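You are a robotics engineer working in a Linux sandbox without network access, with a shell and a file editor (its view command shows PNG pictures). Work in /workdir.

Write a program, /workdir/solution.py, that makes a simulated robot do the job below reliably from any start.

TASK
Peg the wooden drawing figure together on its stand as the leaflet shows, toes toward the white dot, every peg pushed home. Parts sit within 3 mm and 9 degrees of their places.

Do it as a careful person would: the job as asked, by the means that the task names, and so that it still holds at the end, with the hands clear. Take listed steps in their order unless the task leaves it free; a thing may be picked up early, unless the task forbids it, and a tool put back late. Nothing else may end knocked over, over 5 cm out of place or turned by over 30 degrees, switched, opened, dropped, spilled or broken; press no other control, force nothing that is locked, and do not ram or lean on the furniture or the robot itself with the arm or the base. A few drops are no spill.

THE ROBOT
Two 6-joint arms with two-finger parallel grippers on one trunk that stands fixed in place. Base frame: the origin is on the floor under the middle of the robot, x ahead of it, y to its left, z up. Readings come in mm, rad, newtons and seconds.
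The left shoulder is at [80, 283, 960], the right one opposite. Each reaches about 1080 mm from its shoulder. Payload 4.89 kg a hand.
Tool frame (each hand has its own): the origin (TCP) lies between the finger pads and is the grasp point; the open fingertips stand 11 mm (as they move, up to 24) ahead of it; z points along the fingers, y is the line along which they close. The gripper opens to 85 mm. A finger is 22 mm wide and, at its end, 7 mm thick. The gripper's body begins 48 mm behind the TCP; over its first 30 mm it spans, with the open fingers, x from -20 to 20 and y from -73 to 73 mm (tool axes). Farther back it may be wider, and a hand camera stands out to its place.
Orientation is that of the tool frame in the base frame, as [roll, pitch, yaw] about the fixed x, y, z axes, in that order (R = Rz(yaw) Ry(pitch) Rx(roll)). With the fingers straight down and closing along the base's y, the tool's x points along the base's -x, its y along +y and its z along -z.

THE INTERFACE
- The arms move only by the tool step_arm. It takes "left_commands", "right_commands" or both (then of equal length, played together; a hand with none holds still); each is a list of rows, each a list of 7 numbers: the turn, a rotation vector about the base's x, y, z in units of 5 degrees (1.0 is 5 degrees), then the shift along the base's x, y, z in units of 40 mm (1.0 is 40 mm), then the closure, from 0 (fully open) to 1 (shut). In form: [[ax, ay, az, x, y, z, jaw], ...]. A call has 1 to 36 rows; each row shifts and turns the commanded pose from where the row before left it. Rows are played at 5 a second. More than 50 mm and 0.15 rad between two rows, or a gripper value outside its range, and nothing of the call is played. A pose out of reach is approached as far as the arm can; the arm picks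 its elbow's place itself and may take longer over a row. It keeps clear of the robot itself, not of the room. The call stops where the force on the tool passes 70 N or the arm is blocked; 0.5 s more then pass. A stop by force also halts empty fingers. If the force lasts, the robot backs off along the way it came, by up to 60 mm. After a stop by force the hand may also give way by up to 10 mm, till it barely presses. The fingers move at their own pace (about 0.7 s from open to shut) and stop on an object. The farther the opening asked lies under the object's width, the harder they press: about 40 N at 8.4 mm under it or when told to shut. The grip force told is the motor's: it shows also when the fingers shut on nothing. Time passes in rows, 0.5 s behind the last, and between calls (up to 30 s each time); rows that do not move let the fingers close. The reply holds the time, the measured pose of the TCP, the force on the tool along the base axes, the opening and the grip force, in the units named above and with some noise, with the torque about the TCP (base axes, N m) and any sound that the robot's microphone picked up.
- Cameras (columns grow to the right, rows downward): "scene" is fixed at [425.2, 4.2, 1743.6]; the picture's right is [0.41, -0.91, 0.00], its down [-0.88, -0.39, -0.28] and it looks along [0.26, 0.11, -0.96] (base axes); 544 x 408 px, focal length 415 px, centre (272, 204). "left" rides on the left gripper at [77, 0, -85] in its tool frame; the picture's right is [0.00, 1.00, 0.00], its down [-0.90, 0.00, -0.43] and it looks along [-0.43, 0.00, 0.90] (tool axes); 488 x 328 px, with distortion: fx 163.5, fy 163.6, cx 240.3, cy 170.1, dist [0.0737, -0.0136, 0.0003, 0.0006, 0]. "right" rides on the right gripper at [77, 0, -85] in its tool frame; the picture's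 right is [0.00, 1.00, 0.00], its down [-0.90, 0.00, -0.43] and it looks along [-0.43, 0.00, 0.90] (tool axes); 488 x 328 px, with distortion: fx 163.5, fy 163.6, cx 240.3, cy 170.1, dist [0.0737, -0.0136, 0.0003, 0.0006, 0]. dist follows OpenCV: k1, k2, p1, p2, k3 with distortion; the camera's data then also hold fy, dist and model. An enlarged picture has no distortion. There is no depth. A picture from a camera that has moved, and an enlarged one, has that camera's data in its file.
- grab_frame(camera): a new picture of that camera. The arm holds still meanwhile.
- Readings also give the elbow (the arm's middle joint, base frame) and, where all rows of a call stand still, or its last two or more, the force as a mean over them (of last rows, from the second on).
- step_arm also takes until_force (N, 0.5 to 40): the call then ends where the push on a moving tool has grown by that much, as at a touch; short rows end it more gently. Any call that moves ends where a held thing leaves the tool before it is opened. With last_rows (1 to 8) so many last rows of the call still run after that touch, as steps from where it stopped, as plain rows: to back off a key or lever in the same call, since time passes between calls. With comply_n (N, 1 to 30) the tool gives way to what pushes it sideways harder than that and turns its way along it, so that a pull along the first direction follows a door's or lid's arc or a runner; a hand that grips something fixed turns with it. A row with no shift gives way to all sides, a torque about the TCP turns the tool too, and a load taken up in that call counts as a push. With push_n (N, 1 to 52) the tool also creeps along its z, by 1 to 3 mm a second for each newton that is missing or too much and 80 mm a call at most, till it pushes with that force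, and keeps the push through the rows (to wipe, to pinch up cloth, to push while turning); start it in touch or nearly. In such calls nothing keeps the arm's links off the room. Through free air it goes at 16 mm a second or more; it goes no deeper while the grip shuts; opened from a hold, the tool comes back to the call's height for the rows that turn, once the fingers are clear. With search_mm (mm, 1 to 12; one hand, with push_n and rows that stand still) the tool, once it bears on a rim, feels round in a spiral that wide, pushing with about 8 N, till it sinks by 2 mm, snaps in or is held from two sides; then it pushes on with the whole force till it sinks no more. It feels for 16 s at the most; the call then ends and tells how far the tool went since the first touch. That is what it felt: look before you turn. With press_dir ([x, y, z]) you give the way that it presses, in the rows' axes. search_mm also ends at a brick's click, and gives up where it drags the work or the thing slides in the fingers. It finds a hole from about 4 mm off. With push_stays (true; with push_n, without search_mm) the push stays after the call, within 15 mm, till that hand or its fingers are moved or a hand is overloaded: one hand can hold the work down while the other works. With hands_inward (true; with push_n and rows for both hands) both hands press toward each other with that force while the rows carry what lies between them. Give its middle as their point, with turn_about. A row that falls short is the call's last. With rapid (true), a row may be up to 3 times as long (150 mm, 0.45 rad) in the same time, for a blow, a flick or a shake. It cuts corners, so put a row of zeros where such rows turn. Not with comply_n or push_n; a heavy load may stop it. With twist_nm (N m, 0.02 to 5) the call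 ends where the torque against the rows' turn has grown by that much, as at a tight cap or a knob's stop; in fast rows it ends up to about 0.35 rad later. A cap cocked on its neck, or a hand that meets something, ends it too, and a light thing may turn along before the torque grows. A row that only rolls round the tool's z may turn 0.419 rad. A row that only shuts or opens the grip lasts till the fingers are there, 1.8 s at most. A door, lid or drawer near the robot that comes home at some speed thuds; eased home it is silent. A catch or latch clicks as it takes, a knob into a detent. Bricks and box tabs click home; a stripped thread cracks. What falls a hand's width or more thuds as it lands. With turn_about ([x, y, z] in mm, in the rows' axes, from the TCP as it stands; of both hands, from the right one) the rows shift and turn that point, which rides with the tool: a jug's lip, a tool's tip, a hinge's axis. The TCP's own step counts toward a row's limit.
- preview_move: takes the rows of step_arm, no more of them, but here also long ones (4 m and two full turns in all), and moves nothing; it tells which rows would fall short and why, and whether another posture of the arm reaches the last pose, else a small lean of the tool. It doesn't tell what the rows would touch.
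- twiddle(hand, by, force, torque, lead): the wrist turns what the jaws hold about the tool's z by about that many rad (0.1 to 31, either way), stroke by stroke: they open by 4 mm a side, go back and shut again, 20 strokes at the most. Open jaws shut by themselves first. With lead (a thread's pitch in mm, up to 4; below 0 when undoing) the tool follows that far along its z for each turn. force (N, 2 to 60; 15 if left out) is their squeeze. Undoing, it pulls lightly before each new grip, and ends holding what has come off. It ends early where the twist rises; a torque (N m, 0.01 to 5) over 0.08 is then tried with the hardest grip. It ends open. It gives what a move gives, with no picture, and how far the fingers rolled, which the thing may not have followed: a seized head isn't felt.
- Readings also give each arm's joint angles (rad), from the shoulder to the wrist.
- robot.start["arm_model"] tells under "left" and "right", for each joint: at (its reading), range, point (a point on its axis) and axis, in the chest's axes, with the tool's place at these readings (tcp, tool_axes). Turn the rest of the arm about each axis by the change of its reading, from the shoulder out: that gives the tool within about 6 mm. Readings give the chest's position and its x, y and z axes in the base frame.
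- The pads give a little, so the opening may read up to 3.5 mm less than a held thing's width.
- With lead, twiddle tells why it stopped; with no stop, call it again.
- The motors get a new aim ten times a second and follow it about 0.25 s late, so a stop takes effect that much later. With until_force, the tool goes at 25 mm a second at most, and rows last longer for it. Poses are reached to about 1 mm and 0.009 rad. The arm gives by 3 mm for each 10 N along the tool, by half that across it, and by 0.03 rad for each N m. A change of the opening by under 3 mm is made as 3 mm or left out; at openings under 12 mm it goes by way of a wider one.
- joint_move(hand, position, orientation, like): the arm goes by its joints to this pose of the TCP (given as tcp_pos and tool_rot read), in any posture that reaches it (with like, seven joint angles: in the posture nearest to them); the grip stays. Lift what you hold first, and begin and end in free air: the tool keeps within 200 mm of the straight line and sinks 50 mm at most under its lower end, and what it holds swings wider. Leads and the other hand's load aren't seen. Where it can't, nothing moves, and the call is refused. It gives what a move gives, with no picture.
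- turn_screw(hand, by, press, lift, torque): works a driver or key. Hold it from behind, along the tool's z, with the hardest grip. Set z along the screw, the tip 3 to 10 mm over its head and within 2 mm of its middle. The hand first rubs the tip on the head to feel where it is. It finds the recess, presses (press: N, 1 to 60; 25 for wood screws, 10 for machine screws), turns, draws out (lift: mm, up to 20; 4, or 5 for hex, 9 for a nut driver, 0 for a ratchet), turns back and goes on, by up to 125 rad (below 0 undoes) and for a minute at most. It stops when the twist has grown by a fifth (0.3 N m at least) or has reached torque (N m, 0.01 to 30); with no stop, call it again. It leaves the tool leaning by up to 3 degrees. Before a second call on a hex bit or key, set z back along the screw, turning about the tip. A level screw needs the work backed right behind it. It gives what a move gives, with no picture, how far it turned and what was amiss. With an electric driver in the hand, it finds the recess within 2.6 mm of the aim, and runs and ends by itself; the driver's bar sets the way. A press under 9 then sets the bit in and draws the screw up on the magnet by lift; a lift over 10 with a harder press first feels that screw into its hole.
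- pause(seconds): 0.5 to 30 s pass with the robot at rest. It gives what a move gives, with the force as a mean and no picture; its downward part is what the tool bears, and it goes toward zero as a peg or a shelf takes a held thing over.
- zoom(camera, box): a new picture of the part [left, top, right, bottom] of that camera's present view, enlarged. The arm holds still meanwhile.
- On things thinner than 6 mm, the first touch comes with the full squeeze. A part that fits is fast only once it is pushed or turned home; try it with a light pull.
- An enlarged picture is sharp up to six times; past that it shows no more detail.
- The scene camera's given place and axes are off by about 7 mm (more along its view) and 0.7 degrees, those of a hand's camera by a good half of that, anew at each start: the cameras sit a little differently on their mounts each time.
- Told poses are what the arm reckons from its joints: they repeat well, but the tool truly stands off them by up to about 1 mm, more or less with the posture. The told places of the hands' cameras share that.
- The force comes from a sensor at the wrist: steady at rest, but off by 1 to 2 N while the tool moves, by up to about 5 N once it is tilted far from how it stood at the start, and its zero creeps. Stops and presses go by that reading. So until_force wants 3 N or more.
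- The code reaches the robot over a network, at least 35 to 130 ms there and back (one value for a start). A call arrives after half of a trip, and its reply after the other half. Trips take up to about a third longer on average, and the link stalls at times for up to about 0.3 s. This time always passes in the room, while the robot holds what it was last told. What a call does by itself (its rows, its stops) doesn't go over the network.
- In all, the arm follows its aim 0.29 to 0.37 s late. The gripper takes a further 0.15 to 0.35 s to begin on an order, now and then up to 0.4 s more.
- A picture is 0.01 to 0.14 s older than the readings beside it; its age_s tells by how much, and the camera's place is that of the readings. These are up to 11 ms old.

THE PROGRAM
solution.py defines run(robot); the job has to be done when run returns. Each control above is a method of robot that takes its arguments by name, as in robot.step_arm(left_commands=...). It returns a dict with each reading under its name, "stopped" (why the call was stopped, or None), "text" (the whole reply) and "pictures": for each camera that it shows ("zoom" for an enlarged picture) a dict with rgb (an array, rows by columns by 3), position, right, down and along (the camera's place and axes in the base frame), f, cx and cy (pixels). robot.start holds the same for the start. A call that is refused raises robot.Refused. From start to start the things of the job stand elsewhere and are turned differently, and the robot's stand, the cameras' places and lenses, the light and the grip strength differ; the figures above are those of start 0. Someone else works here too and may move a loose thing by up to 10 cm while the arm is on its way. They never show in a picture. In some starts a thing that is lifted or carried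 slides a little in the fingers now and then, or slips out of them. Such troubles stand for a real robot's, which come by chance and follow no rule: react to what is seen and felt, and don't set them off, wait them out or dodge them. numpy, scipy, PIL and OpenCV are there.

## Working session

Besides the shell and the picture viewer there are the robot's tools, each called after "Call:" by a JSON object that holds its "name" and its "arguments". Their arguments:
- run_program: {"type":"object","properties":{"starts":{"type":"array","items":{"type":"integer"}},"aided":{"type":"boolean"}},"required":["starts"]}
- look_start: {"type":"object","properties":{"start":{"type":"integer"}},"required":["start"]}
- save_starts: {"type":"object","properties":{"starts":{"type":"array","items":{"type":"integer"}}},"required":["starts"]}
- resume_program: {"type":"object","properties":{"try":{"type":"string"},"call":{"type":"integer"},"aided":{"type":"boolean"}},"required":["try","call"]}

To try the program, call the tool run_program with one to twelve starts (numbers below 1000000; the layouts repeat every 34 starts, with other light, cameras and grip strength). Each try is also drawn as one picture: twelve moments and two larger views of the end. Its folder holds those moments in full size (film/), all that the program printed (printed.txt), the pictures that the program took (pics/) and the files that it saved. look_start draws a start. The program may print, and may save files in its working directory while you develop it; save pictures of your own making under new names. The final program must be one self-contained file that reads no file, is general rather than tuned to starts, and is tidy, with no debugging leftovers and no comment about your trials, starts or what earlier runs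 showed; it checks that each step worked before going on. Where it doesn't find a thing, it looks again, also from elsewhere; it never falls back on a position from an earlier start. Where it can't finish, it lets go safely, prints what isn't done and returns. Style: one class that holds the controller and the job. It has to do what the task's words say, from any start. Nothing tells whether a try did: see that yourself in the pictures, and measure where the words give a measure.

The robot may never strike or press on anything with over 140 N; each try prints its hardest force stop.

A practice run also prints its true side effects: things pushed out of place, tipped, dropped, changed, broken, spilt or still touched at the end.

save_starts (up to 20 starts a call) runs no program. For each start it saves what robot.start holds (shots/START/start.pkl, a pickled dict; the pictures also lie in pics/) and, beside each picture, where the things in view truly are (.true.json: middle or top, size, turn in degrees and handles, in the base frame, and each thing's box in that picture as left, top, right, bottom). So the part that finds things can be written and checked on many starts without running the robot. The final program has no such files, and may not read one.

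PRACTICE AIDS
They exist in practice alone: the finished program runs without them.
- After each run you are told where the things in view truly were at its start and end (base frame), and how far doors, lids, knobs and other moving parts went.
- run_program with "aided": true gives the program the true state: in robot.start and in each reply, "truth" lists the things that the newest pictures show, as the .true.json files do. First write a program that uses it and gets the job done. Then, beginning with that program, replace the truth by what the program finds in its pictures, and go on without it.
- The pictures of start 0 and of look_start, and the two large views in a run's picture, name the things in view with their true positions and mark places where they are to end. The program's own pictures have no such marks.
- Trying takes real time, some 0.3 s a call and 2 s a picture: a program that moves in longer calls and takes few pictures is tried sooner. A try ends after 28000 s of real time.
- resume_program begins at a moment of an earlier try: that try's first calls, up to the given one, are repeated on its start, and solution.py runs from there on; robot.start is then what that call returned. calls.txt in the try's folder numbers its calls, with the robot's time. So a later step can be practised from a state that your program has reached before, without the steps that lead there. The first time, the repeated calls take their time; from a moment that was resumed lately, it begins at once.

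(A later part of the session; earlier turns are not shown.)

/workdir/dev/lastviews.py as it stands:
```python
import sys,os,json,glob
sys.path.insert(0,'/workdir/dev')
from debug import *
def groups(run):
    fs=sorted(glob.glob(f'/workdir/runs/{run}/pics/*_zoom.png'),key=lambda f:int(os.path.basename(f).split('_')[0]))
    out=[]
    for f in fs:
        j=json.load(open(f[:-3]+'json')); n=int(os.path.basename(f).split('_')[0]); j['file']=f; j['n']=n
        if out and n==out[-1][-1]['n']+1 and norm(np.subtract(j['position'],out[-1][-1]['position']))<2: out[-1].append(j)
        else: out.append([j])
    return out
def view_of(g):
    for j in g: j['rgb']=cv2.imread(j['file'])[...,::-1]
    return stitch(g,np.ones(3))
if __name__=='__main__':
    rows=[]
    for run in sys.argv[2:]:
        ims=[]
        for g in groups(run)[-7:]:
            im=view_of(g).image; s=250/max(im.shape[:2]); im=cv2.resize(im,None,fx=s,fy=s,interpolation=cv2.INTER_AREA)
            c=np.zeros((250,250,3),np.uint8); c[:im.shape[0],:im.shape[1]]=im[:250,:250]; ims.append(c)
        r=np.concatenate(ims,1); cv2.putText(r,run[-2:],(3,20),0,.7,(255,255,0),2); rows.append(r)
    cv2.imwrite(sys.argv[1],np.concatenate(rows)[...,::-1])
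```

Call:
{"name": "run_program", "arguments": {"starts": [27,28,29,30,31,32,33]}}

```text
start 27: the program ran to its end; ended at 1820 s after 1330 calls; force stops 0; side effects: none; picture: runs/033_start27/film.png
truly, at the start (base frame, mm): figure stand middle [871.0, 129.0, 748.0], turned 28.0 degrees; wooden foot middle [977.0, 247.0, 753.0], turned 165.0 degrees; wooden shin middle [740.0, 413.0, 772.0], turned -90.0 degrees; wooden thigh middle [875.0, 363.0, 747.0], turned 154.0 degrees; wooden foot middle [843.0, -15.0, 754.0], turned -24.0 degrees; wooden shin middle [930.0, -213.0, 772.0], turned -90.0 degrees; wooden thigh middle [887.0, -232.0, 747.0], turned 172.0 degrees; wooden pelvis middle [713.0, 206.0, 757.0], turned 40.0 degrees; waist ball middle [789.0, -153.0, 752.0], turned 74.0 degrees; wooden chest middle [715.0, 69.0, 767.0], turned 150.0 degrees; wooden neck middle [890.0, 253.0, 750.0], turned 66.0 degrees; wooden head middle [777.0, 6.0, 758.0], turned 62.0 degrees; red beret middle [930.0, 335.0, 751.0], turned -90.0 degrees; wooden upper arm middle [763.0, 272.0, 764.0], turned 29.0 degrees; wooden forearm middle [697.0, 408.0, 760.0], turned 159.0 degrees; wooden hand middle [740.0, 335.0, 758.0], turned -90.0 degrees
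truly, at the end (base frame, mm): figure stand middle [871.0, 128.0, 748.0], turned 27.0 degrees; wooden foot middle [864.0, 114.0, 763.0], turned 28.0 degrees; wooden shin middle [860.0, 122.0, 801.0], turned 122.0 degrees; wooden thigh middle [882.0, 133.0, 858.0], turned 72.0 degrees; wooden foot middle [887.0, 126.0, 763.0], turned 28.0 degrees; wooden shin middle [883.0, 134.0, 801.0], turned 23.0 degrees; wooden thigh middle [860.0, 122.0, 858.0], turned 116.0 degrees; wooden pelvis middle [871.0, 128.0, 902.0], turned -152.0 degrees; waist ball middle [872.0, 128.0, 925.0], turned 96.0 degrees; wooden chest middle [872.0, 128.0, 958.0], turned 28.0 degrees; wooden neck middle [872.0, 128.0, 985.0], turned 5.0 degrees; wooden head middle [872.0, 128.0, 1007.0], turned -38.0 degrees; red beret middle [872.0, 128.0, 1028.0], turned 148.0 degrees; wooden upper arm middle [909.0, 147.0, 997.0], turned -36.0 degrees; wooden forearm middle [928.0, 157.0, 1029.0], turned -48.0 degrees; wooden hand middle [943.0, 166.0, 1054.0], turned 34.0 degrees
Setback at 1028 s: the left arm was stopped on its way: stopped in row 23 (left hand): the held thing left the tool; the commanded pose is now the measured one.
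The figure stands whole on its stand.

start 28: the program ran to its end; ended at 1607 s after 1256 calls; force stops 0; side effects: none; picture: runs/033_start28/film.png
truly, at the start (base frame, mm): figure stand middle [762.0, 10.0, 748.0], turned -96.0 degrees; wooden foot middle [946.0, 3.0, 753.0], turned 78.0 degrees; wooden shin middle [740.0, 313.0, 772.0], turned -90.0 degrees; wooden thigh middle [776.0, 300.0, 747.0], turned 20.0 degrees; wooden foot middle [683.0, -116.0, 753.0], turned -77.0 degrees; wooden shin middle [930.0, -313.0, 772.0], turned -90.0 degrees; wooden thigh middle [861.0, -275.0, 747.0], turned 174.0 degrees; wooden pelvis middle [886.0, 208.0, 757.0], turned -160.0 degrees; waist ball middle [858.0, -376.0, 752.0], turned 117.0 degrees; wooden chest middle [931.0, -89.0, 751.0], turned -1.0 degrees; wooden neck middle [887.0, 145.0, 750.0], turned 17.0 degrees; wooden head middle [737.0, -89.0, 758.0], turned -112.0 degrees; red beret middle [968.0, 161.0, 749.0], turned -92.0 degrees; wooden upper arm middle [823.0, 103.0, 764.0], turned -110.0 degrees; wooden forearm middle [664.0, 288.0, 760.0], turned 123.0 degrees; wooden hand middle [740.0, 235.0, 758.0], turned -90.0 degrees
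truly, at the end (base frame, mm): figure stand middle [762.0, 10.0, 748.0], turned -96.0 degrees; wooden foot middle [752.0, -2.0, 763.0], turned -95.0 degrees; wooden shin middle [763.0, 22.0, 801.0], turned -6.0 degrees; wooden thigh middle [763.0, 22.0, 858.0], turned 24.0 degrees; wooden foot middle [754.0, 23.0, 763.0], turned -96.0 degrees; wooden shin middle [761.0, -3.0, 801.0], turned -2.0 degrees; wooden thigh middle [761.0, -3.0, 858.0], turned 108.0 degrees; wooden pelvis middle [762.0, 10.0, 902.0], turned 85.0 degrees; waist ball middle [762.0, 10.0, 925.0], turned 15.0 degrees; wooden chest middle [762.0, 10.0, 958.0], turned -96.0 degrees; wooden neck middle [762.0, 10.0, 985.0], turned -78.0 degrees; wooden head middle [762.0, 9.0, 1007.0], turned 136.0 degrees; red beret middle [762.0, 9.0, 1028.0], turned -96.0 degrees; wooden upper arm middle [766.0, 51.0, 998.0], turned -141.0 degrees; wooden forearm middle [768.0, 72.0, 1030.0], turned 99.0 degrees; wooden hand middle [770.0, 89.0, 1055.0], turned 87.0 degrees
The figure stands whole on its stand.

start 29: the program ran to its end; ended at 1591 s after 1252 calls; force stops 0; side effects: none; picture: runs/033_start29/film.png
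truly, at the start (base frame, mm): figure stand middle [887.0, 47.0, 748.0], turned 52.0 degrees; wooden foot middle [825.0, 215.0, 753.0], turned 139.0 degrees; wooden shin middle [790.0, 363.0, 772.0], turned -90.0 degrees; wooden thigh middle [940.0, 362.0, 747.0], turned -24.0 degrees; wooden foot middle [749.0, 169.0, 753.0], turned -45.0 degrees; wooden shin middle [980.0, -263.0, 772.0], turned -90.0 degrees; wooden thigh middle [937.0, -267.0, 747.0], turned -1.0 degrees; wooden pelvis middle [1059.0, 290.0, 749.0], turned -67.0 degrees; waist ball middle [930.0, -203.0, 752.0], turned -129.0 degrees; wooden chest middle [980.0, -107.0, 769.0], turned -90.0 degrees; wooden neck middle [845.0, 159.0, 750.0], turned 172.0 degrees; wooden head middle [728.0, -29.0, 758.0], turned -42.0 degrees; red beret middle [938.0, 183.0, 749.0], turned -169.0 degrees; wooden upper arm middle [1019.0, 40.0, 764.0], turned 107.0 degrees; wooden forearm middle [850.0, 405.0, 760.0], turned 1.0 degrees; wooden hand middle [790.0, 285.0, 758.0], turned -90.0 degrees
truly, at the end (base frame, mm): figure stand middle [887.0, 46.0, 748.0], turned 51.0 degrees; wooden foot middle [886.0, 31.0, 763.0], turned 52.0 degrees; wooden shin middle [894.0, 56.0, 801.0], turned 17.0 degrees; wooden thigh middle [894.0, 56.0, 858.0], turned 6.0 degrees; wooden foot middle [901.0, 50.0, 763.0], turned 51.0 degrees; wooden shin middle [879.0, 36.0, 801.0], turned -10.0 degrees; wooden thigh middle [879.0, 36.0, 858.0], turned 126.0 degrees; wooden pelvis middle [887.0, 46.0, 902.0], turned 52.0 degrees; waist ball middle [887.0, 46.0, 925.0], turned -105.0 degrees; wooden chest middle [887.0, 46.0, 958.0], turned -128.0 degrees; wooden neck middle [887.0, 46.0, 985.0], turned -73.0 degrees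; wooden head middle [887.0, 46.0, 1007.0], turned -37.0 degrees; red beret middle [887.0, 46.0, 1028.0], turned 136.0 degrees; wooden upper arm middle [912.0, 79.0, 997.0], turned 139.0 degrees; wooden forearm middle [925.0, 95.0, 1030.0], turned 74.0 degrees; wooden hand middle [936.0, 109.0, 1054.0], turned -130.0 degrees
The figure stands whole on its stand.

start 30: the program ran to its end; ended at 1766 s after 1413 calls; force stops 0; side effects: none; picture: runs/033_start30/film.png
truly, at the start (base frame, mm): figure stand middle [805.0, 0.0, 748.0], turned -90.0 degrees; wooden foot middle [692.0, 12.0, 753.0], turned 93.0 degrees; wooden shin middle [690.0, 313.0, 772.0], turned -90.0 degrees; wooden thigh middle [928.0, 333.0, 749.0], turned 86.0 degrees; wooden foot middle [594.0, -232.0, 747.0], turned -82.0 degrees; wooden shin middle [880.0, -313.0, 772.0], turned -90.0 degrees; wooden thigh middle [950.0, -334.0, 765.0], turned 24.0 degrees; wooden pelvis middle [807.0, 112.0, 757.0], turned 91.0 degrees; waist ball middle [918.0, -228.0, 752.0], turned 20.0 degrees; wooden chest middle [775.0, -89.0, 751.0], turned 171.0 degrees; wooden neck middle [686.0, 81.0, 750.0], turned 68.0 degrees; wooden head middle [634.0, 72.0, 758.0], turned -163.0 degrees; red beret middle [879.0, 102.0, 749.0], turned -171.0 degrees; wooden upper arm middle [927.0, -3.0, 764.0], turned -28.0 degrees; wooden forearm middle [669.0, 356.0, 760.0], turned -95.0 degrees; wooden hand middle [690.0, 235.0, 758.0], turned -90.0 degrees
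truly, at the end (base frame, mm): figure stand middle [806.0, 0.0, 748.0], turned -89.0 degrees; wooden foot middle [797.0, 12.0, 763.0], turned -89.0 degrees; wooden shin middle [806.0, -13.0, 801.0], turned 173.0 degrees; wooden thigh middle [806.0, -13.0, 858.0], turned -143.0 degrees; wooden foot middle [797.0, -13.0, 763.0], turned -89.0 degrees; wooden shin middle [806.0, 12.0, 801.0], turned 6.0 degrees; wooden thigh middle [806.0, 12.0, 858.0], turned 38.0 degrees; wooden pelvis middle [806.0, 0.0, 902.0], turned 90.0 degrees; waist ball middle [806.0, 0.0, 925.0], turned -71.0 degrees; wooden chest middle [806.0, 0.0, 958.0], turned 90.0 degrees; wooden neck middle [806.0, 0.0, 985.0], turned -139.0 degrees; wooden head middle [806.0, 0.0, 1007.0], turned -56.0 degrees; red beret middle [806.0, 0.0, 1028.0], turned -79.0 degrees; wooden upper arm middle [806.0, 42.0, 997.0], turned 0.0 degrees; wooden forearm middle [806.0, 63.0, 1029.0], turned 140.0 degrees; wooden hand middle [806.0, 80.0, 1054.0], turned 89.0 degrees
Setback at 637 s: the left arm was stopped on its way: stopped in row 24 (left hand): the held thing left the tool; the commanded pose is now the measured one.
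Setback at 816 s: the waist is not where it was.
The figure stands whole on its stand.

start 31: the program ran to its end; ended at 1748 s after 1412 calls; force stops 0; side effects: none; picture: runs/033_start31/film.png
truly, at the start (base frame, mm): figure stand middle [855.0, 100.0, 748.0], turned -90.0 degrees; wooden foot middle [846.0, 202.0, 753.0], turned 151.0 degrees; wooden shin middle [740.0, 413.0, 772.0], turned -90.0 degrees; wooden thigh middle [872.0, 388.0, 752.0], turned -76.0 degrees; wooden foot middle [676.0, 19.0, 753.0], turned -120.0 degrees; wooden shin middle [930.0, -213.0, 772.0], turned -90.0 degrees; wooden thigh middle [679.0, -224.0, 747.0], turned 152.0 degrees; wooden pelvis middle [716.0, 127.0, 757.0], turned -115.0 degrees; waist ball middle [984.0, -224.0, 752.0], turned -150.0 degrees; wooden chest middle [759.0, 0.0, 767.0], turned -13.0 degrees; wooden neck middle [889.0, 312.0, 750.0], turned 71.0 degrees; wooden head middle [657.0, -73.0, 750.0], turned -128.0 degrees; red beret middle [931.0, 210.0, 749.0], turned 22.0 degrees; wooden upper arm middle [950.0, 165.0, 764.0], turned 69.0 degrees; wooden forearm middle [978.0, 415.0, 744.0], turned 84.0 degrees; wooden hand middle [740.0, 335.0, 758.0], turned -90.0 degrees
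truly, at the end (base frame, mm): figure stand middle [854.0, 99.0, 748.0], turned -90.0 degrees; wooden foot middle [845.0, 87.0, 763.0], turned -90.0 degrees; wooden shin middle [854.0, 87.0, 801.0], turned -1.0 degrees; wooden thigh middle [854.0, 112.0, 858.0], turned 21.0 degrees; wooden foot middle [845.0, 111.0, 763.0], turned -89.0 degrees; wooden shin middle [854.0, 112.0, 801.0], turned -43.0 degrees; wooden thigh middle [854.0, 87.0, 858.0], turned 46.0 degrees; wooden pelvis middle [854.0, 99.0, 902.0], turned -90.0 degrees; waist ball middle [854.0, 99.0, 925.0], turned -32.0 degrees; wooden chest middle [853.0, 99.0, 958.0], turned -90.0 degrees; wooden neck middle [853.0, 99.0, 985.0], turned 83.0 degrees; wooden head middle [853.0, 99.0, 1007.0], turned 158.0 degrees; red beret middle [853.0, 99.0, 1028.0], turned 48.0 degrees; wooden upper arm middle [854.0, 141.0, 997.0], turned 129.0 degrees; wooden forearm middle [853.0, 162.0, 1030.0], turned -14.0 degrees; wooden hand middle [853.0, 179.0, 1054.0], turned -95.0 degrees
Setback at 330 s: the left hand did not get hold of the foot.
Setback at 1447 s: the forearm could not be lifted.
The figure stands whole on its stand.

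start 32: the program ran to its end; ended at 1481 s after 1236 calls; force stops 0; side effects: none; picture: runs/033_start32/film.png
truly, at the start (base frame, mm): figure stand middle [781.0, -46.0, 748.0], turned -18.0 degrees; wooden foot middle [900.0, 0.0, 753.0], turned 56.0 degrees; wooden shin middle [690.0, 263.0, 772.0], turned -90.0 degrees; wooden thigh middle [720.0, 303.0, 747.0], turned -125.0 degrees; wooden foot middle [650.0, 32.0, 753.0], turned 82.0 degrees; wooden shin middle [880.0, -363.0, 772.0], turned -90.0 degrees; wooden thigh middle [728.0, -268.0, 747.0], turned 165.0 degrees; wooden pelvis middle [742.0, 175.0, 757.0], turned 143.0 degrees; waist ball middle [728.0, -317.0, 749.0], turned -89.0 degrees; wooden chest middle [753.0, -165.0, 767.0], turned 160.0 degrees; wooden neck middle [862.0, 70.0, 750.0], turned 167.0 degrees; wooden head middle [661.0, -109.0, 758.0], turned 23.0 degrees; red beret middle [917.0, 115.0, 748.0], turned -155.0 degrees; wooden upper arm middle [833.0, 169.0, 764.0], turned 37.0 degrees; wooden forearm middle [925.0, 239.0, 744.0], turned -89.0 degrees; wooden hand middle [690.0, 185.0, 758.0], turned -90.0 degrees
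truly, at the end (base frame, mm): figure stand middle [780.0, -46.0, 748.0], turned -18.0 degrees; wooden foot middle [766.0, -51.0, 763.0], turned -18.0 degrees; wooden shin middle [792.0, -50.0, 801.0], turned -112.0 degrees; wooden thigh middle [792.0, -50.0, 858.0], turned 57.0 degrees; wooden foot middle [789.0, -59.0, 763.0], turned -18.0 degrees; wooden shin middle [768.0, -43.0, 801.0], turned 78.0 degrees; wooden thigh middle [768.0, -43.0, 858.0], turned 72.0 degrees; wooden pelvis middle [780.0, -47.0, 902.0], turned 162.0 degrees; waist ball middle [780.0, -47.0, 925.0], turned -125.0 degrees; wooden chest middle [780.0, -47.0, 958.0], turned -17.0 degrees; wooden neck middle [780.0, -47.0, 985.0], turned 66.0 degrees; wooden head middle [780.0, -47.0, 1007.0], turned 137.0 degrees; red beret middle [780.0, -47.0, 1028.0], turned 117.0 degrees; wooden upper arm middle [740.0, -34.0, 997.0], turned 13.0 degrees; wooden forearm middle [841.0, -65.0, 1029.0], turned 164.0 degrees; wooden hand middle [702.0, -23.0, 1054.0], turned 168.0 degrees
Setback at 730 s: the chest is not where it was.
The figure stands whole on its stand.

start 33: the program ran to its end; ended at 1781 s after 1328 calls; force stops 0; side effects: none; picture: runs/033_start33/film.png
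truly, at the start (base frame, mm): figure stand middle [843.0, 197.0, 748.0], turned 136.0 degrees; wooden foot middle [720.0, 266.0, 753.0], turned -14.0 degrees; wooden shin middle [690.0, 463.0, 772.0], turned -90.0 degrees; wooden thigh middle [813.0, 494.0, 747.0], turned -154.0 degrees; wooden foot middle [816.0, 37.0, 753.0], turned 150.0 degrees; wooden shin middle [880.0, -163.0, 772.0], turned -90.0 degrees; wooden thigh middle [723.0, -102.0, 747.0], turned -168.0 degrees; wooden pelvis middle [823.0, 371.0, 752.0], turned 105.0 degrees; waist ball middle [646.0, -78.0, 749.0], turned -97.0 degrees; wooden chest middle [678.0, 110.0, 767.0], turned -41.0 degrees; wooden neck middle [728.0, 347.0, 750.0], turned 143.0 degrees; wooden head middle [877.0, 65.0, 758.0], turned 99.0 degrees; red beret middle [666.0, 243.0, 749.0], turned -69.0 degrees; wooden upper arm middle [739.0, 390.0, 764.0], turned 104.0 degrees; wooden forearm middle [652.0, 502.0, 760.0], turned 40.0 degrees; wooden hand middle [690.0, 385.0, 758.0], turned -90.0 degrees
truly, at the end (base frame, mm): figure stand middle [844.0, 198.0, 748.0], turned 136.0 degrees; wooden foot middle [859.0, 195.0, 763.0], turned 136.0 degrees; wooden shin middle [853.0, 189.0, 801.0], turned -126.0 degrees; wooden thigh middle [835.0, 206.0, 858.0], turned -30.0 degrees; wooden foot middle [841.0, 213.0, 763.0], turned 135.0 degrees; wooden shin middle [835.0, 206.0, 801.0], turned -124.0 degrees; wooden thigh middle [853.0, 189.0, 858.0], turned -179.0 degrees; wooden pelvis middle [844.0, 197.0, 902.0], turned -45.0 degrees; waist ball middle [844.0, 197.0, 925.0], turned 133.0 degrees; wooden chest middle [844.0, 197.0, 958.0], turned -44.0 degrees; wooden neck middle [844.0, 197.0, 985.0], turned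 7.0 degrees; wooden head middle [844.0, 197.0, 1007.0], turned 129.0 degrees; red beret middle [844.0, 198.0, 1028.0], turned 63.0 degrees; wooden upper arm middle [814.0, 226.0, 997.0], turned 6.0 degrees; wooden forearm middle [799.0, 241.0, 1030.0], turned -11.0 degrees; wooden hand middle [787.0, 253.0, 1055.0], turned 134.0 degrees
Setback at 216 s: the foot is not where it was.
The figure stands whole on its stand.
```

```bash
cd /workdir; cat > dev/finalviews.py <<'E'
from lastviews import *
ims=[]
for run in sys.argv[2:]:
    gs=[g for g in groups(run)[-9:] if len(g)>=4][-3:]
    row=[]
    for g in gs:
        v=view_of(g); up=-(v.T[:3,:3].T@Z)[:2]; ang=np.degrees(np.arctan2(up[0],up[1]))
        h,w=v.image.shape[:2]; s=360/np.hypot(h,w)*1.15
        M=cv2.getRotationMatrix2D((w/2,h/2),-ang,s); M[:,2]+=[130-w/2,180-h/2]
        row.append(cv2.warpAffine(cv2.GaussianBlur(v.image,(0,0),.35/s),M,(260,360)))
    row+=[np.zeros((360,260,3),np.uint8)]*(3-len(row))
    r=np.concatenate(row,1); cv2.putText(r,run.split('start')[1],(3,22),0,.8,(255,255,0),2); ims.append(r)
ims+=[0*ims[0]]*(len(ims)%2)
cv2.imwrite(sys.argv[1],np.concatenate([np.concatenate(ims[k:k+2],1) for k in range(0,len(ims),2)])[...,::-1])
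E
cd dev; python finalviews.py ../v.png 033_start{27,28,29,30,31,32,33}
```

```text
(no output)
```

View /workdir/v.png

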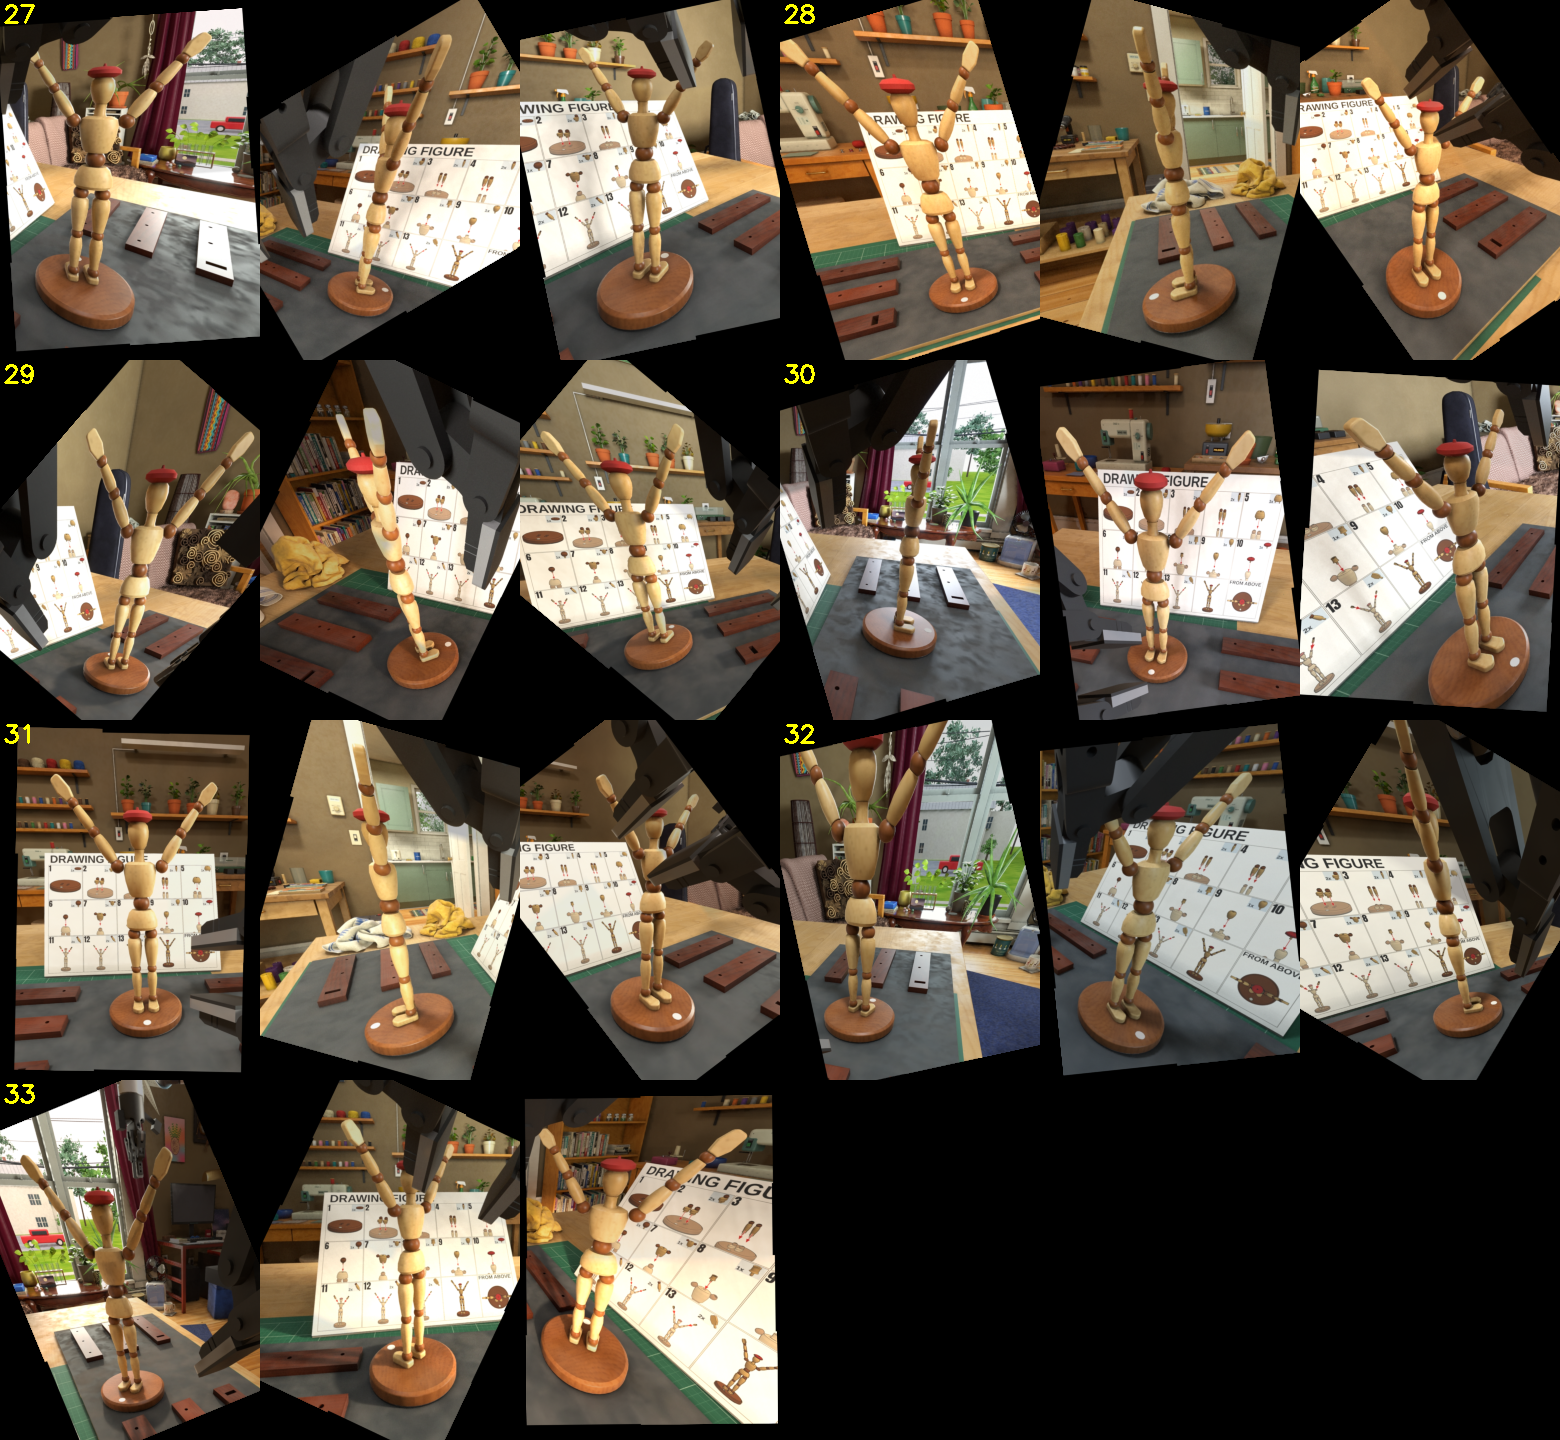

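Call:
{"name": "run_program", "arguments": {"starts": [343,347,349,353,354,355,359]}}

```text
start 343: the program ran to its end; ended at 1782 s after 1476 calls; force stops 0; side effects: none; picture: runs/034_start343/film.png
truly, at the start (base frame, mm): figure stand middle [883.0, 24.0, 748.0], turned 18.0 degrees; wooden foot middle [738.0, 31.0, 753.0], turned 160.0 degrees; wooden shin middle [740.0, 313.0, 772.0], turned -90.0 degrees; wooden thigh middle [679.0, 293.0, 747.0], turned -65.0 degrees; wooden foot middle [660.0, 136.0, 753.0], turned -100.0 degrees; wooden shin middle [930.0, -313.0, 772.0], turned -90.0 degrees; wooden thigh middle [692.0, -253.0, 747.0], turned -21.0 degrees; wooden pelvis middle [755.0, 114.0, 757.0], turned -4.0 degrees; waist ball middle [705.0, -426.0, 744.0], turned -69.0 degrees; wooden chest middle [741.0, -94.0, 767.0], turned 99.0 degrees; wooden neck middle [954.0, 210.0, 750.0], turned -167.0 degrees; wooden head middle [686.0, -65.0, 758.0], turned -23.0 degrees; red beret middle [888.0, 226.0, 748.0], turned -62.0 degrees; wooden upper arm middle [974.0, 158.0, 745.0], turned -89.0 degrees; wooden forearm middle [814.0, 350.0, 760.0], turned -52.0 degrees; wooden hand middle [740.0, 235.0, 758.0], turned -90.0 degrees
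truly, at the end (base frame, mm): figure stand middle [881.0, 22.0, 748.0], turned 17.0 degrees; wooden foot middle [871.0, 9.0, 763.0], turned 17.0 degrees; wooden shin middle [869.0, 18.0, 801.0], turned 62.0 degrees; wooden thigh middle [893.0, 25.0, 858.0], turned 179.0 degrees; wooden foot middle [895.0, 17.0, 763.0], turned 17.0 degrees; wooden shin middle [892.0, 25.0, 801.0], turned 13.0 degrees; wooden thigh middle [869.0, 18.0, 858.0], turned 102.0 degrees; wooden pelvis middle [881.0, 21.0, 902.0], turned -164.0 degrees; waist ball middle [881.0, 21.0, 925.0], turned 179.0 degrees; wooden chest middle [881.0, 22.0, 958.0], turned -162.0 degrees; wooden neck middle [881.0, 21.0, 985.0], turned -150.0 degrees; wooden head middle [881.0, 21.0, 1007.0], turned 86.0 degrees; red beret middle [881.0, 21.0, 1028.0], turned 57.0 degrees; wooden upper arm middle [920.0, 34.0, 997.0], turned -102.0 degrees; wooden forearm middle [821.0, 2.0, 1030.0], turned -59.0 degrees; wooden hand middle [957.0, 46.0, 1054.0], turned 18.0 degrees
Setback at 1225 s: the beret does not go into its hole.
The figure stands whole on its stand.

start 347: the program ran to its end; ended at 1623 s after 1418 calls; force stops 0; side effects: none; picture: runs/034_start347/film.png
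truly, at the start (base frame, mm): figure stand middle [838.0, 152.0, 748.0], turned 148.0 degrees; wooden foot middle [729.0, 324.0, 753.0], turned -159.0 degrees; wooden shin middle [690.0, 413.0, 772.0], turned -90.0 degrees; wooden thigh middle [946.0, 374.0, 765.0], turned 57.0 degrees; wooden foot middle [589.0, 110.0, 738.0], turned 90.0 degrees; wooden shin middle [880.0, -213.0, 772.0], turned -90.0 degrees; wooden thigh middle [737.0, -258.0, 747.0], turned 155.0 degrees; wooden pelvis middle [716.0, 218.0, 757.0], turned 92.0 degrees; waist ball middle [900.0, -270.0, 752.0], turned 147.0 degrees; wooden chest middle [694.0, 34.0, 767.0], turned 156.0 degrees; wooden neck middle [671.0, 157.0, 750.0], turned -132.0 degrees; wooden head middle [822.0, -2.0, 758.0], turned 174.0 degrees; red beret middle [921.0, 285.0, 748.0], turned -72.0 degrees; wooden upper arm middle [663.0, 204.0, 764.0], turned -86.0 degrees; wooden forearm middle [633.0, 224.0, 760.0], turned -97.0 degrees; wooden hand middle [690.0, 335.0, 758.0], turned -90.0 degrees
truly, at the end (base frame, mm): figure stand middle [837.0, 155.0, 748.0], turned 147.0 degrees; wooden foot middle [852.0, 155.0, 763.0], turned 147.0 degrees; wooden shin middle [826.0, 161.0, 801.0], turned -117.0 degrees; wooden thigh middle [847.0, 148.0, 858.0], turned 14.0 degrees; wooden foot middle [831.0, 169.0, 763.0], turned 147.0 degrees; wooden shin middle [847.0, 148.0, 801.0], turned -157.0 degrees; wooden thigh middle [826.0, 161.0, 858.0], turned 118.0 degrees; wooden pelvis middle [837.0, 155.0, 902.0], turned 147.0 degrees; waist ball middle [837.0, 154.0, 925.0], turned 88.0 degrees; wooden chest middle [837.0, 154.0, 958.0], turned 147.0 degrees; wooden neck middle [837.0, 154.0, 985.0], turned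 14.0 degrees; red beret middle [837.0, 154.0, 1028.0], turned -157.0 degrees; wooden upper arm middle [802.0, 177.0, 997.0], turned 32.0 degrees; wooden forearm middle [889.0, 120.0, 1030.0], turned 19.0 degrees; wooden hand middle [904.0, 111.0, 1055.0], turned -34.0 degrees; wooden upper arm middle [871.0, 132.0, 997.0], turned 75.0 degrees
Setback at 267 s: the foot is not where it was.
The figure stands whole on its stand.

start 349: the program ran to its end; ended at 1594 s after 1282 calls; force stops 0; side effects: none; picture: runs/034_start349/film.png
truly, at the start (base frame, mm): figure stand middle [805.0, 150.0, 748.0], turned -90.0 degrees; wooden foot middle [667.0, 170.0, 753.0], turned 43.0 degrees; wooden shin middle [690.0, 463.0, 772.0], turned -90.0 degrees; wooden thigh middle [918.0, 514.0, 747.0], turned -13.0 degrees; wooden foot middle [627.0, 259.0, 753.0], turned 59.0 degrees; wooden shin middle [880.0, -163.0, 772.0], turned -90.0 degrees; wooden thigh middle [628.0, -158.0, 747.0], turned -125.0 degrees; wooden pelvis middle [727.0, 397.0, 752.0], turned 93.0 degrees; waist ball middle [643.0, -218.0, 752.0], turned 30.0 degrees; wooden chest middle [880.0, 32.0, 767.0], turned 150.0 degrees; wooden neck middle [709.0, 271.0, 750.0], turned -142.0 degrees; wooden head middle [640.0, 46.0, 758.0], turned 135.0 degrees; red beret middle [830.0, 256.0, 749.0], turned 71.0 degrees; wooden upper arm middle [875.0, 244.0, 764.0], turned 119.0 degrees; wooden forearm middle [949.0, 447.0, 752.0], turned 35.0 degrees; wooden hand middle [690.0, 385.0, 758.0], turned -90.0 degrees
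truly, at the end (base frame, mm): figure stand middle [805.0, 149.0, 748.0], turned -90.0 degrees; wooden foot middle [796.0, 136.0, 763.0], turned -90.0 degrees; wooden shin middle [805.0, 136.0, 801.0], turned -8.0 degrees; wooden thigh middle [805.0, 162.0, 858.0], turned 45.0 degrees; wooden foot middle [796.0, 161.0, 763.0], turned -90.0 degrees; wooden shin middle [805.0, 161.0, 801.0], turned -119.0 degrees; wooden thigh middle [805.0, 137.0, 858.0], turned 109.0 degrees; wooden pelvis middle [805.0, 149.0, 902.0], turned -91.0 degrees; wooden chest middle [805.0, 149.0, 958.0], turned 89.0 degrees; wooden neck middle [805.0, 149.0, 985.0], turned -164.0 degrees; wooden head middle [805.0, 149.0, 1007.0], turned -134.0 degrees; red beret middle [805.0, 149.0, 1028.0], turned 175.0 degrees; wooden upper arm middle [806.0, 191.0, 997.0], turned 89.0 degrees; wooden forearm middle [806.0, 213.0, 1029.0], turned -1.0 degrees; wooden hand middle [807.0, 231.0, 1053.0], turned -91.0 degrees; wooden upper arm middle [804.0, 107.0, 997.0], turned -124.0 degrees
The figure stands whole on its stand.

start 353: the program ran to its end; ended at 1549 s after 1448 calls; force stops 0; side effects: figure head on the floor; picture: runs/034_start353/film.png
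truly, at the start (base frame, mm): figure stand middle [901.0, -41.0, 748.0], turned 5.0 degrees; wooden foot middle [879.0, 136.0, 753.0], turned 28.0 degrees; wooden shin middle [740.0, 263.0, 772.0], turned -90.0 degrees; wooden thigh middle [863.0, 305.0, 747.0], turned -107.0 degrees; wooden foot middle [662.0, -96.0, 753.0], turned -17.0 degrees; wooden shin middle [930.0, -363.0, 772.0], turned -90.0 degrees; wooden thigh middle [685.0, -284.0, 747.0], turned 43.0 degrees; wooden pelvis middle [889.0, 85.0, 758.0], turned -177.0 degrees; waist ball middle [908.0, -450.0, 738.0], turned 156.0 degrees; wooden chest middle [776.0, -88.0, 767.0], turned 60.0 degrees; wooden neck middle [979.0, 163.0, 750.0], turned -34.0 degrees; wooden head middle [663.0, -337.0, 758.0], turned -104.0 degrees; red beret middle [753.0, 33.0, 749.0], turned 117.0 degrees; wooden upper arm middle [814.0, 58.0, 764.0], turned 103.0 degrees; wooden forearm middle [697.0, 140.0, 760.0], turned 86.0 degrees; wooden hand middle [740.0, 185.0, 758.0], turned -90.0 degrees
truly, at the end (base frame, mm): figure stand middle [902.0, -42.0, 748.0], turned 4.0 degrees; wooden foot middle [890.0, -52.0, 763.0], turned 4.0 degrees; wooden shin middle [915.0, -41.0, 801.0], turned 11.0 degrees; wooden thigh middle [890.0, -43.0, 858.0], turned 73.0 degrees; wooden foot middle [915.0, -49.0, 763.0], turned 5.0 degrees; wooden shin middle [890.0, -43.0, 801.0], turned -4.0 degrees; wooden thigh middle [915.0, -41.0, 858.0], turned 64.0 degrees; wooden pelvis middle [902.0, -42.0, 902.0], turned -176.0 degrees; waist ball middle [902.0, -42.0, 925.0], turned -86.0 degrees; wooden chest middle [902.0, -42.0, 958.0], turned -176.0 degrees; wooden neck middle [902.0, -42.0, 985.0], turned -12.0 degrees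; wooden head middle [701.0, 547.0, 10.0], turned 74.0 degrees; red beret middle [753.0, 33.0, 749.0], turned 117.0 degrees; wooden upper arm middle [814.0, 58.0, 764.0], turned 103.0 degrees; wooden forearm middle [697.0, 140.0, 760.0], turned 86.0 degrees; wooden hand middle [740.0, 185.0, 758.0], turned -90.0 degrees
Setback at 538 s: the right hand did not get hold of the thigh.
Setback at 600 s: the right arm was stopped on its way: stopped in row 32 (right hand): the held thing left the tool; the commanded pose is now the measured one.
Setback at 912 s: the right arm was stopped on its way: stopped in row 32 (right hand): the held thing left the tool; the commanded pose is now the measured one.
Setback at 1282 s: the left arm was stopped on its way: stopped in row 7 (left hand): the held thing left the tool; the commanded pose is now the measured one.
Not done: head, beret, upper arm, upper arm, forearm, forearm, hand, hand, the last check (no head was found).

start 354: the program ran to its end; ended at 1741 s after 1263 calls; force stops 0; side effects: none; picture: runs/034_start354/film.png
truly, at the start (base frame, mm): figure stand middle [852.0, -30.0, 748.0], turned -18.0 degrees; wooden foot middle [974.0, 98.0, 753.0], turned -166.0 degrees; wooden shin middle [740.0, 263.0, 772.0], turned -90.0 degrees; wooden thigh middle [799.0, 272.0, 747.0], turned -13.0 degrees; wooden foot middle [671.0, -109.0, 753.0], turned -81.0 degrees; wooden shin middle [930.0, -363.0, 772.0], turned -90.0 degrees; wooden thigh middle [778.0, -286.0, 747.0], turned 176.0 degrees; wooden pelvis middle [710.0, -42.0, 757.0], turned 15.0 degrees; waist ball middle [895.0, -274.0, 752.0], turned 18.0 degrees; wooden chest middle [930.0, -207.0, 769.0], turned -90.0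 degrees; wooden neck middle [890.0, 82.0, 750.0], turned 3.0 degrees; wooden head middle [818.0, -141.0, 758.0], turned 130.0 degrees; red beret middle [972.0, 178.0, 749.0], turned 2.0 degrees; wooden upper arm middle [716.0, 35.0, 764.0], turned -145.0 degrees; wooden forearm middle [961.0, 266.0, 760.0], turned 20.0 degrees; wooden hand middle [740.0, 185.0, 758.0], turned -90.0 degrees
truly, at the end (base frame, mm): figure stand middle [852.0, -31.0, 748.0], turned -19.0 degrees; wooden foot middle [861.0, -43.0, 763.0], turned -19.0 degrees; wooden shin middle [864.0, -35.0, 801.0], turned 102.0 degrees; wooden thigh middle [840.0, -27.0, 858.0], turned 55.0 degrees; wooden foot middle [837.0, -35.0, 763.0], turned -19.0 degrees; wooden shin middle [840.0, -27.0, 801.0], turned 67.0 degrees; wooden thigh middle [864.0, -35.0, 858.0], turned 72.0 degrees; wooden pelvis middle [852.0, -31.0, 902.0], turned 162.0 degrees; waist ball middle [852.0, -31.0, 925.0], turned 8.0 degrees; wooden chest middle [852.0, -31.0, 958.0], turned 161.0 degrees; wooden neck middle [852.0, -31.0, 985.0], turned 3.0 degrees; wooden head middle [852.0, -31.0, 1007.0], turned 138.0 degrees; red beret middle [852.0, -31.0, 1028.0], turned 8.0 degrees; wooden upper arm middle [812.0, -17.0, 997.0], turned -133.0 degrees; wooden forearm middle [791.0, -10.0, 1029.0], turned 72.0 degrees; wooden hand middle [774.0, -5.0, 1053.0], turned 162.0 degrees
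The figure stands whole on its stand.

start 355: the program ran to its end; ended at 1476 s after 1226 calls; force stops 0; side effects: none; picture: runs/034_start355/film.png
truly, at the start (base frame, mm): figure stand middle [713.0, 178.0, 748.0], turned 107.0 degrees; wooden foot middle [955.0, 223.0, 753.0], turned 70.0 degrees; wooden shin middle [740.0, 463.0, 772.0], turned -90.0 degrees; wooden thigh middle [967.0, 418.0, 747.0], turned 28.0 degrees; wooden foot middle [843.0, 56.0, 753.0], turned 141.0 degrees; wooden shin middle [930.0, -163.0, 772.0], turned -90.0 degrees; wooden thigh middle [790.0, -99.0, 752.0], turned 91.0 degrees; wooden pelvis middle [881.0, 350.0, 757.0], turned 121.0 degrees; waist ball middle [678.0, -175.0, 752.0], turned -62.0 degrees; wooden chest middle [730.0, 58.0, 767.0], turned 20.0 degrees; wooden neck middle [791.0, 324.0, 745.0], turned -78.0 degrees; wooden head middle [663.0, -62.0, 758.0], turned 127.0 degrees; red beret middle [842.0, 256.0, 749.0], turned -20.0 degrees; wooden upper arm middle [854.0, 212.0, 764.0], turned -6.0 degrees; wooden forearm middle [665.0, 381.0, 760.0], turned -64.0 degrees; wooden hand middle [740.0, 385.0, 758.0], turned -90.0 degrees
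truly, at the end (base frame, mm): figure stand middle [713.0, 178.0, 748.0], turned 106.0 degrees; wooden foot middle [725.0, 168.0, 763.0], turned 106.0 degrees; wooden shin middle [709.0, 189.0, 801.0], turned -163.0 degrees; wooden thigh middle [709.0, 189.0, 858.0], turned -26.0 degrees; wooden foot middle [718.0, 192.0, 763.0], turned 106.0 degrees; wooden shin middle [716.0, 166.0, 801.0], turned 68.0 degrees; wooden thigh middle [716.0, 165.0, 858.0], turned 165.0 degrees; wooden pelvis middle [713.0, 178.0, 902.0], turned 106.0 degrees; waist ball middle [713.0, 178.0, 925.0], turned -146.0 degrees; wooden chest middle [713.0, 178.0, 958.0], turned -74.0 degrees; wooden neck middle [713.0, 178.0, 985.0], turned -88.0 degrees; wooden head middle [713.0, 178.0, 1007.0], turned 23.0 degrees; red beret middle [713.0, 178.0, 1028.0], turned -37.0 degrees; wooden upper arm middle [701.0, 218.0, 997.0], turned -127.0 degrees; wooden forearm middle [696.0, 238.0, 1030.0], turned -134.0 degrees; wooden hand middle [691.0, 254.0, 1055.0], turned 109.0 degrees
The figure stands whole on its stand.

start 359: the program ran to its end; ended at 1702 s after 1316 calls; force stops 0; side effects: none; picture: runs/034_start359/film.png
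truly, at the start (base frame, mm): figure stand middle [786.0, 6.0, 748.0], turned 13.0 degrees; wooden foot middle [663.0, 82.0, 753.0], turned -74.0 degrees; wooden shin middle [690.0, 313.0, 772.0], turned -90.0 degrees; wooden thigh middle [814.0, 354.0, 747.0], turned 65.0 degrees; wooden foot middle [847.0, -126.0, 753.0], turned -64.0 degrees; wooden shin middle [880.0, -313.0, 772.0], turned -90.0 degrees; wooden thigh middle [640.0, -219.0, 747.0], turned 154.0 degrees; wooden pelvis middle [728.0, 208.0, 752.0], turned -68.0 degrees; waist ball middle [648.0, -338.0, 752.0], turned -47.0 degrees; wooden chest middle [646.0, -89.0, 767.0], turned 60.0 degrees; wooden neck middle [891.0, -5.0, 750.0], turned 58.0 degrees; wooden head middle [915.0, -64.0, 758.0], turned -18.0 degrees; red beret middle [734.0, 121.0, 748.0], turned 152.0 degrees; wooden upper arm middle [665.0, 20.0, 764.0], turned -173.0 degrees; wooden forearm middle [659.0, 208.0, 760.0], turned -169.0 degrees; wooden hand middle [690.0, 235.0, 758.0], turned -90.0 degrees
truly, at the end (base frame, mm): figure stand middle [785.0, 5.0, 748.0], turned 13.0 degrees; wooden foot middle [799.0, -1.0, 763.0], turned 13.0 degrees; wooden shin middle [773.0, 3.0, 801.0], turned 94.0 degrees; wooden thigh middle [773.0, 2.0, 858.0], turned 102.0 degrees; wooden foot middle [775.0, -6.0, 763.0], turned 13.0 degrees; wooden shin middle [797.0, 8.0, 801.0], turned -62.0 degrees; wooden thigh middle [797.0, 8.0, 858.0], turned 118.0 degrees; wooden pelvis middle [785.0, 5.0, 902.0], turned 13.0 degrees; waist ball middle [785.0, 5.0, 925.0], turned -32.0 degrees; wooden chest middle [785.0, 5.0, 958.0], turned -168.0 degrees; wooden neck middle [785.0, 5.0, 985.0], turned 1.0 degrees; wooden head middle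 [785.0, 5.0, 1007.0], turned 24.0 degrees; red beret middle [785.0, 5.0, 1028.0], turned -26.0 degrees; wooden upper arm middle [826.0, 14.0, 997.0], turned -133.0 degrees; wooden forearm middle [724.0, -8.0, 1030.0], turned -135.0 degrees; wooden hand middle [864.0, 23.0, 1054.0], turned 8.0 degrees
Setback at 269 s: the foot and its hole cannot be made out.
The figure stands whole on its stand.
```

```bash
cd /workdir; awk '$2>1130 && $2<1330' runs/034_start353/calls.txt | awk '{printf "%s:%s:%s ", $1,$2,substr($4,1,5)}' | cut -c1-2500; echo; ls runs/034_start353/film; cd dev; python - <<'E'
from lastviews import *
gs=groups('034_start353')
calls=[l.split() for l in open('/workdir/runs/034_start353/calls.txt') if l[0].isdigit()]
zt=[float(c[1]) for c in calls if c[3]=='zoom']; k=0; ims=[]
for g in gs:
    t=zt[k]; k+=len(g)
    if 1150<t<1310:
        print(t,g[0]['n'],len(g),g[0]['position'],g[0]['along'])
        im=view_of(g).image; s=300/max(im.shape[:2]); im=cv2.resize(im,None,fx=s,fy=s,interpolation=cv2.INTER_AREA)
        c=np.zeros((300,300,3),np.uint8); c[:im.shape[0],:im.shape[1]]=im[:300,:300]; cv2.putText(c,str(int(t)),(3,20),0,.7,(255,255,0),2); ims.append(c)
ims=ims[-15:]; ims+=[0*ims[0]]*(-len(ims)%5)
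cv2.imwrite('/workdir/v.png',np.concatenate([np.concatenate(ims[k:k+5],1) for k in range(0,len(ims),5)])[...,::-1])
E
```

```text
949:1138.6:step_ 950:1146.5:step_ 951:1149.4:step_ 952:1150.4:pause 953:1150.5:zoom 954:1150.6:zoom 955:1152.7:step_ 956:1153.6:step_ 957:1154.6:step_ 958:1154.7:zoom 959:1154.8:zoom 960:1158.8:step_ 961:1159.9:pause 962:1160.0:zoom 963:1160.0:zoom 964:1160.1:zoom 965:1160.2:zoom 966:1166.0:step_ 967:1170.9:step_ 968:1172.5:step_ 969:1173.5:pause 970:1173.7:zoom 971:1173.7:zoom 972:1173.8:zoom 973:1173.9:zoom 974:1175.4:step_ 975:1176.3:step_ 976:1177.3:step_ 977:1179.8:step_ 978:1180.9:pause 979:1181.0:zoom 980:1181.0:zoom 981:1181.2:zoom 982:1181.3:zoom 983:1181.4:zoom 984:1181.5:zoom 985:1183.3:step_ 986:1185.8:step_ 987:1186.9:pause 988:1187.0:zoom 989:1187.1:zoom 990:1187.2:zoom 991:1187.3:zoom 992:1187.4:zoom 993:1187.5:zoom 994:1193.5:step_ 995:1199.5:step_ 996:1202.5:step_ 997:1203.9:step_ 998:1205.3:step_ 999:1209.2:step_ 1000:1210.2:step_ 1001:1211.2:pause 1002:1211.3:zoom 1003:1212.3:step_ 1004:1213.3:step_ 1005:1214.2:step_ 1006:1216.9:step_ 1007:1217.8:step_ 1008:1218.7:step_ 1009:1219.6:step_ 1010:1221.0:step_ 1011:1222.0:pause 1012:1223.7:step_ 1013:1231.8:step_ 1014:1232.9:pause 1015:1233.0:zoom 1016:1233.1:zoom 1017:1235.0:step_ 1018:1235.1:zoom 1019:1235.2:zoom 1020:1239.0:step_ 1021:1240.1:pause 1022:1240.2:zoom 1023:1240.3:zoom 1024:1240.4:zoom 1025:1240.5:zoom 1026:1241.8:step_ 1027:1242.7:step_ 1028:1243.6:step_ 1029:1246.5:step_ 1030:1247.6:pause 1031:1247.7:zoom 1032:1247.8:zoom 1033:1248.0:zoom 1034:1248.1:zoom 1035:1248.2:zoom 1036:1248.2:zoom 1037:1250.0:step_ 1038:1252.5:step_ 1039:1253.6:pause 1040:1253.7:zoom 1041:1253.8:zoom 1042:1253.9:zoom 1043:1254.0:zoom 1044:1254.1:zoom 1045:1254.2:zoom 1046:1258.7:step_ 1047:1259.9:step_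 1048:1262.8:step_ 1049:1264.2:step_ 1050:1265.3:pause 1051:1265.3:zoom 1052:1265.5:zoom 1053:1266.4:step_ 1054:1267.3:step_ 1055:1268.2:step_ 1056:1270.9:step_ 1057:1271.9:step_ 1058:1272.8:step_ 1059:1273.7:step_ 1060:1275.6:step_ 1061:1276.7:pause 1062:1278.4:step_ 1063:1281.7:step_ 1064:1282.8:pause 1065:1284.3:step_ 1066:1290.0:step_ 1067:1294.3:step_ 1068:1295.4:pause 1069:1295.5:zoom 1070:1295.6:zoom 1071:1295.7:zoom 1072:1295.8:zoom 1073:1295.9:zoom 1074:1296.0:zoom 1075:1298.0:step_ 1076:1299.0:pause 1077:1299.1:zoom 1078:1299.2:zoom 1079:1299.3:zoom 1080:1299.4:zoom 1081:1299.5:zoom 1082:1299.5:zoom 1083:1301.8:step_ 1084:1302.8:pause 1085:1302.9:zoom 1086:1303.0:zoom 1087:1303.1:zoom 1088:1303.2:zoom 1089:1303.3:zoom 1090:1303.4:zoom 1091:1305.4:step_ 1092:1306.5:pause 1093:1306.6:zoom 1094:13

00_0s.png
01_39s.png
02_89s.png
03_140s.png
04_236s.png
05_342s.png
06_540s.png
07_750s.png
08_930s.png
09_1094s.png
10_1348s.png
11_1549s.png
1150.5 1006 2 [922.9, -40.9, 1130.1] [0.0785, 0.0081, -0.9969]
1154.7 1012 2 [923.5, -43.3, 1102.5] [0.0764, 0.0247, -0.9967]
1160.0 1016 4 [830.6, -171.2, 989.1] [0.6439, 0.49, -0.5876]
1173.7 1024 4 [773.0, 30.1, 986.2] [0.79, -0.5243, -0.3179]
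1181.0 1033 2 [924.0, -41.3, 1086.7] [0.0701, 0.0242, -0.9972]
1181.2 1035 4 [772.8, 30.0, 986.3] [0.79, -0.5243, -0.3178]
1187.0 1042 2 [900.5, -44.7, 1128.0] [0.0702, 0.024, -0.9972]
1187.2 1044 4 [772.9, 30.0, 986.2] [0.79, -0.5244, -0.3179]
1211.3 1056 1 [914.6, 284.8, 857.8] [0.3821, -0.7348, -0.5605]
1233.0 1070 2 [818.6, 32.2, 1094.5] [0.6231, -0.539, -0.5668]
1235.1 1073 2 [819.3, 32.4, 1067.1] [0.6184, -0.5397, -0.5712]
1240.2 1077 4 [831.1, -167.8, 1034.7] [0.7873, 0.4745, -0.3936]
1247.7 1086 2 [817.9, 33.4, 1049.0] [0.6219, -0.5449, -0.5623]
1248.0 1088 4 [831.2, -167.6, 1034.8] [0.7872, 0.4747, -0.3936]
1253.7 1095 2 [798.7, 49.9, 1091.7] [0.622, -0.5449, -0.5624]
1253.9 1097 4 [831.2, -167.6, 1034.8] [0.7873, 0.4747, -0.3936]
1265.3 1106 2 [650.1, -197.6, 857.9] [0.0728, -0.8213, -0.5659]
1295.5 1125 6 [855.1, -221.4, 972.5] [-0.4116, -0.1939, -0.8905]
1299.1 1133 6 [751.4, -155.8, 971.1] [-0.0845, -0.4234, -0.902]
1302.9 1141 6 [635.3, -194.9, 970.9] [0.2941, -0.3086, -0.9046]
1306.6 1149 6 [593.2, -309.6, 971.4] [0.4488, 0.0937, -0.8887]
```

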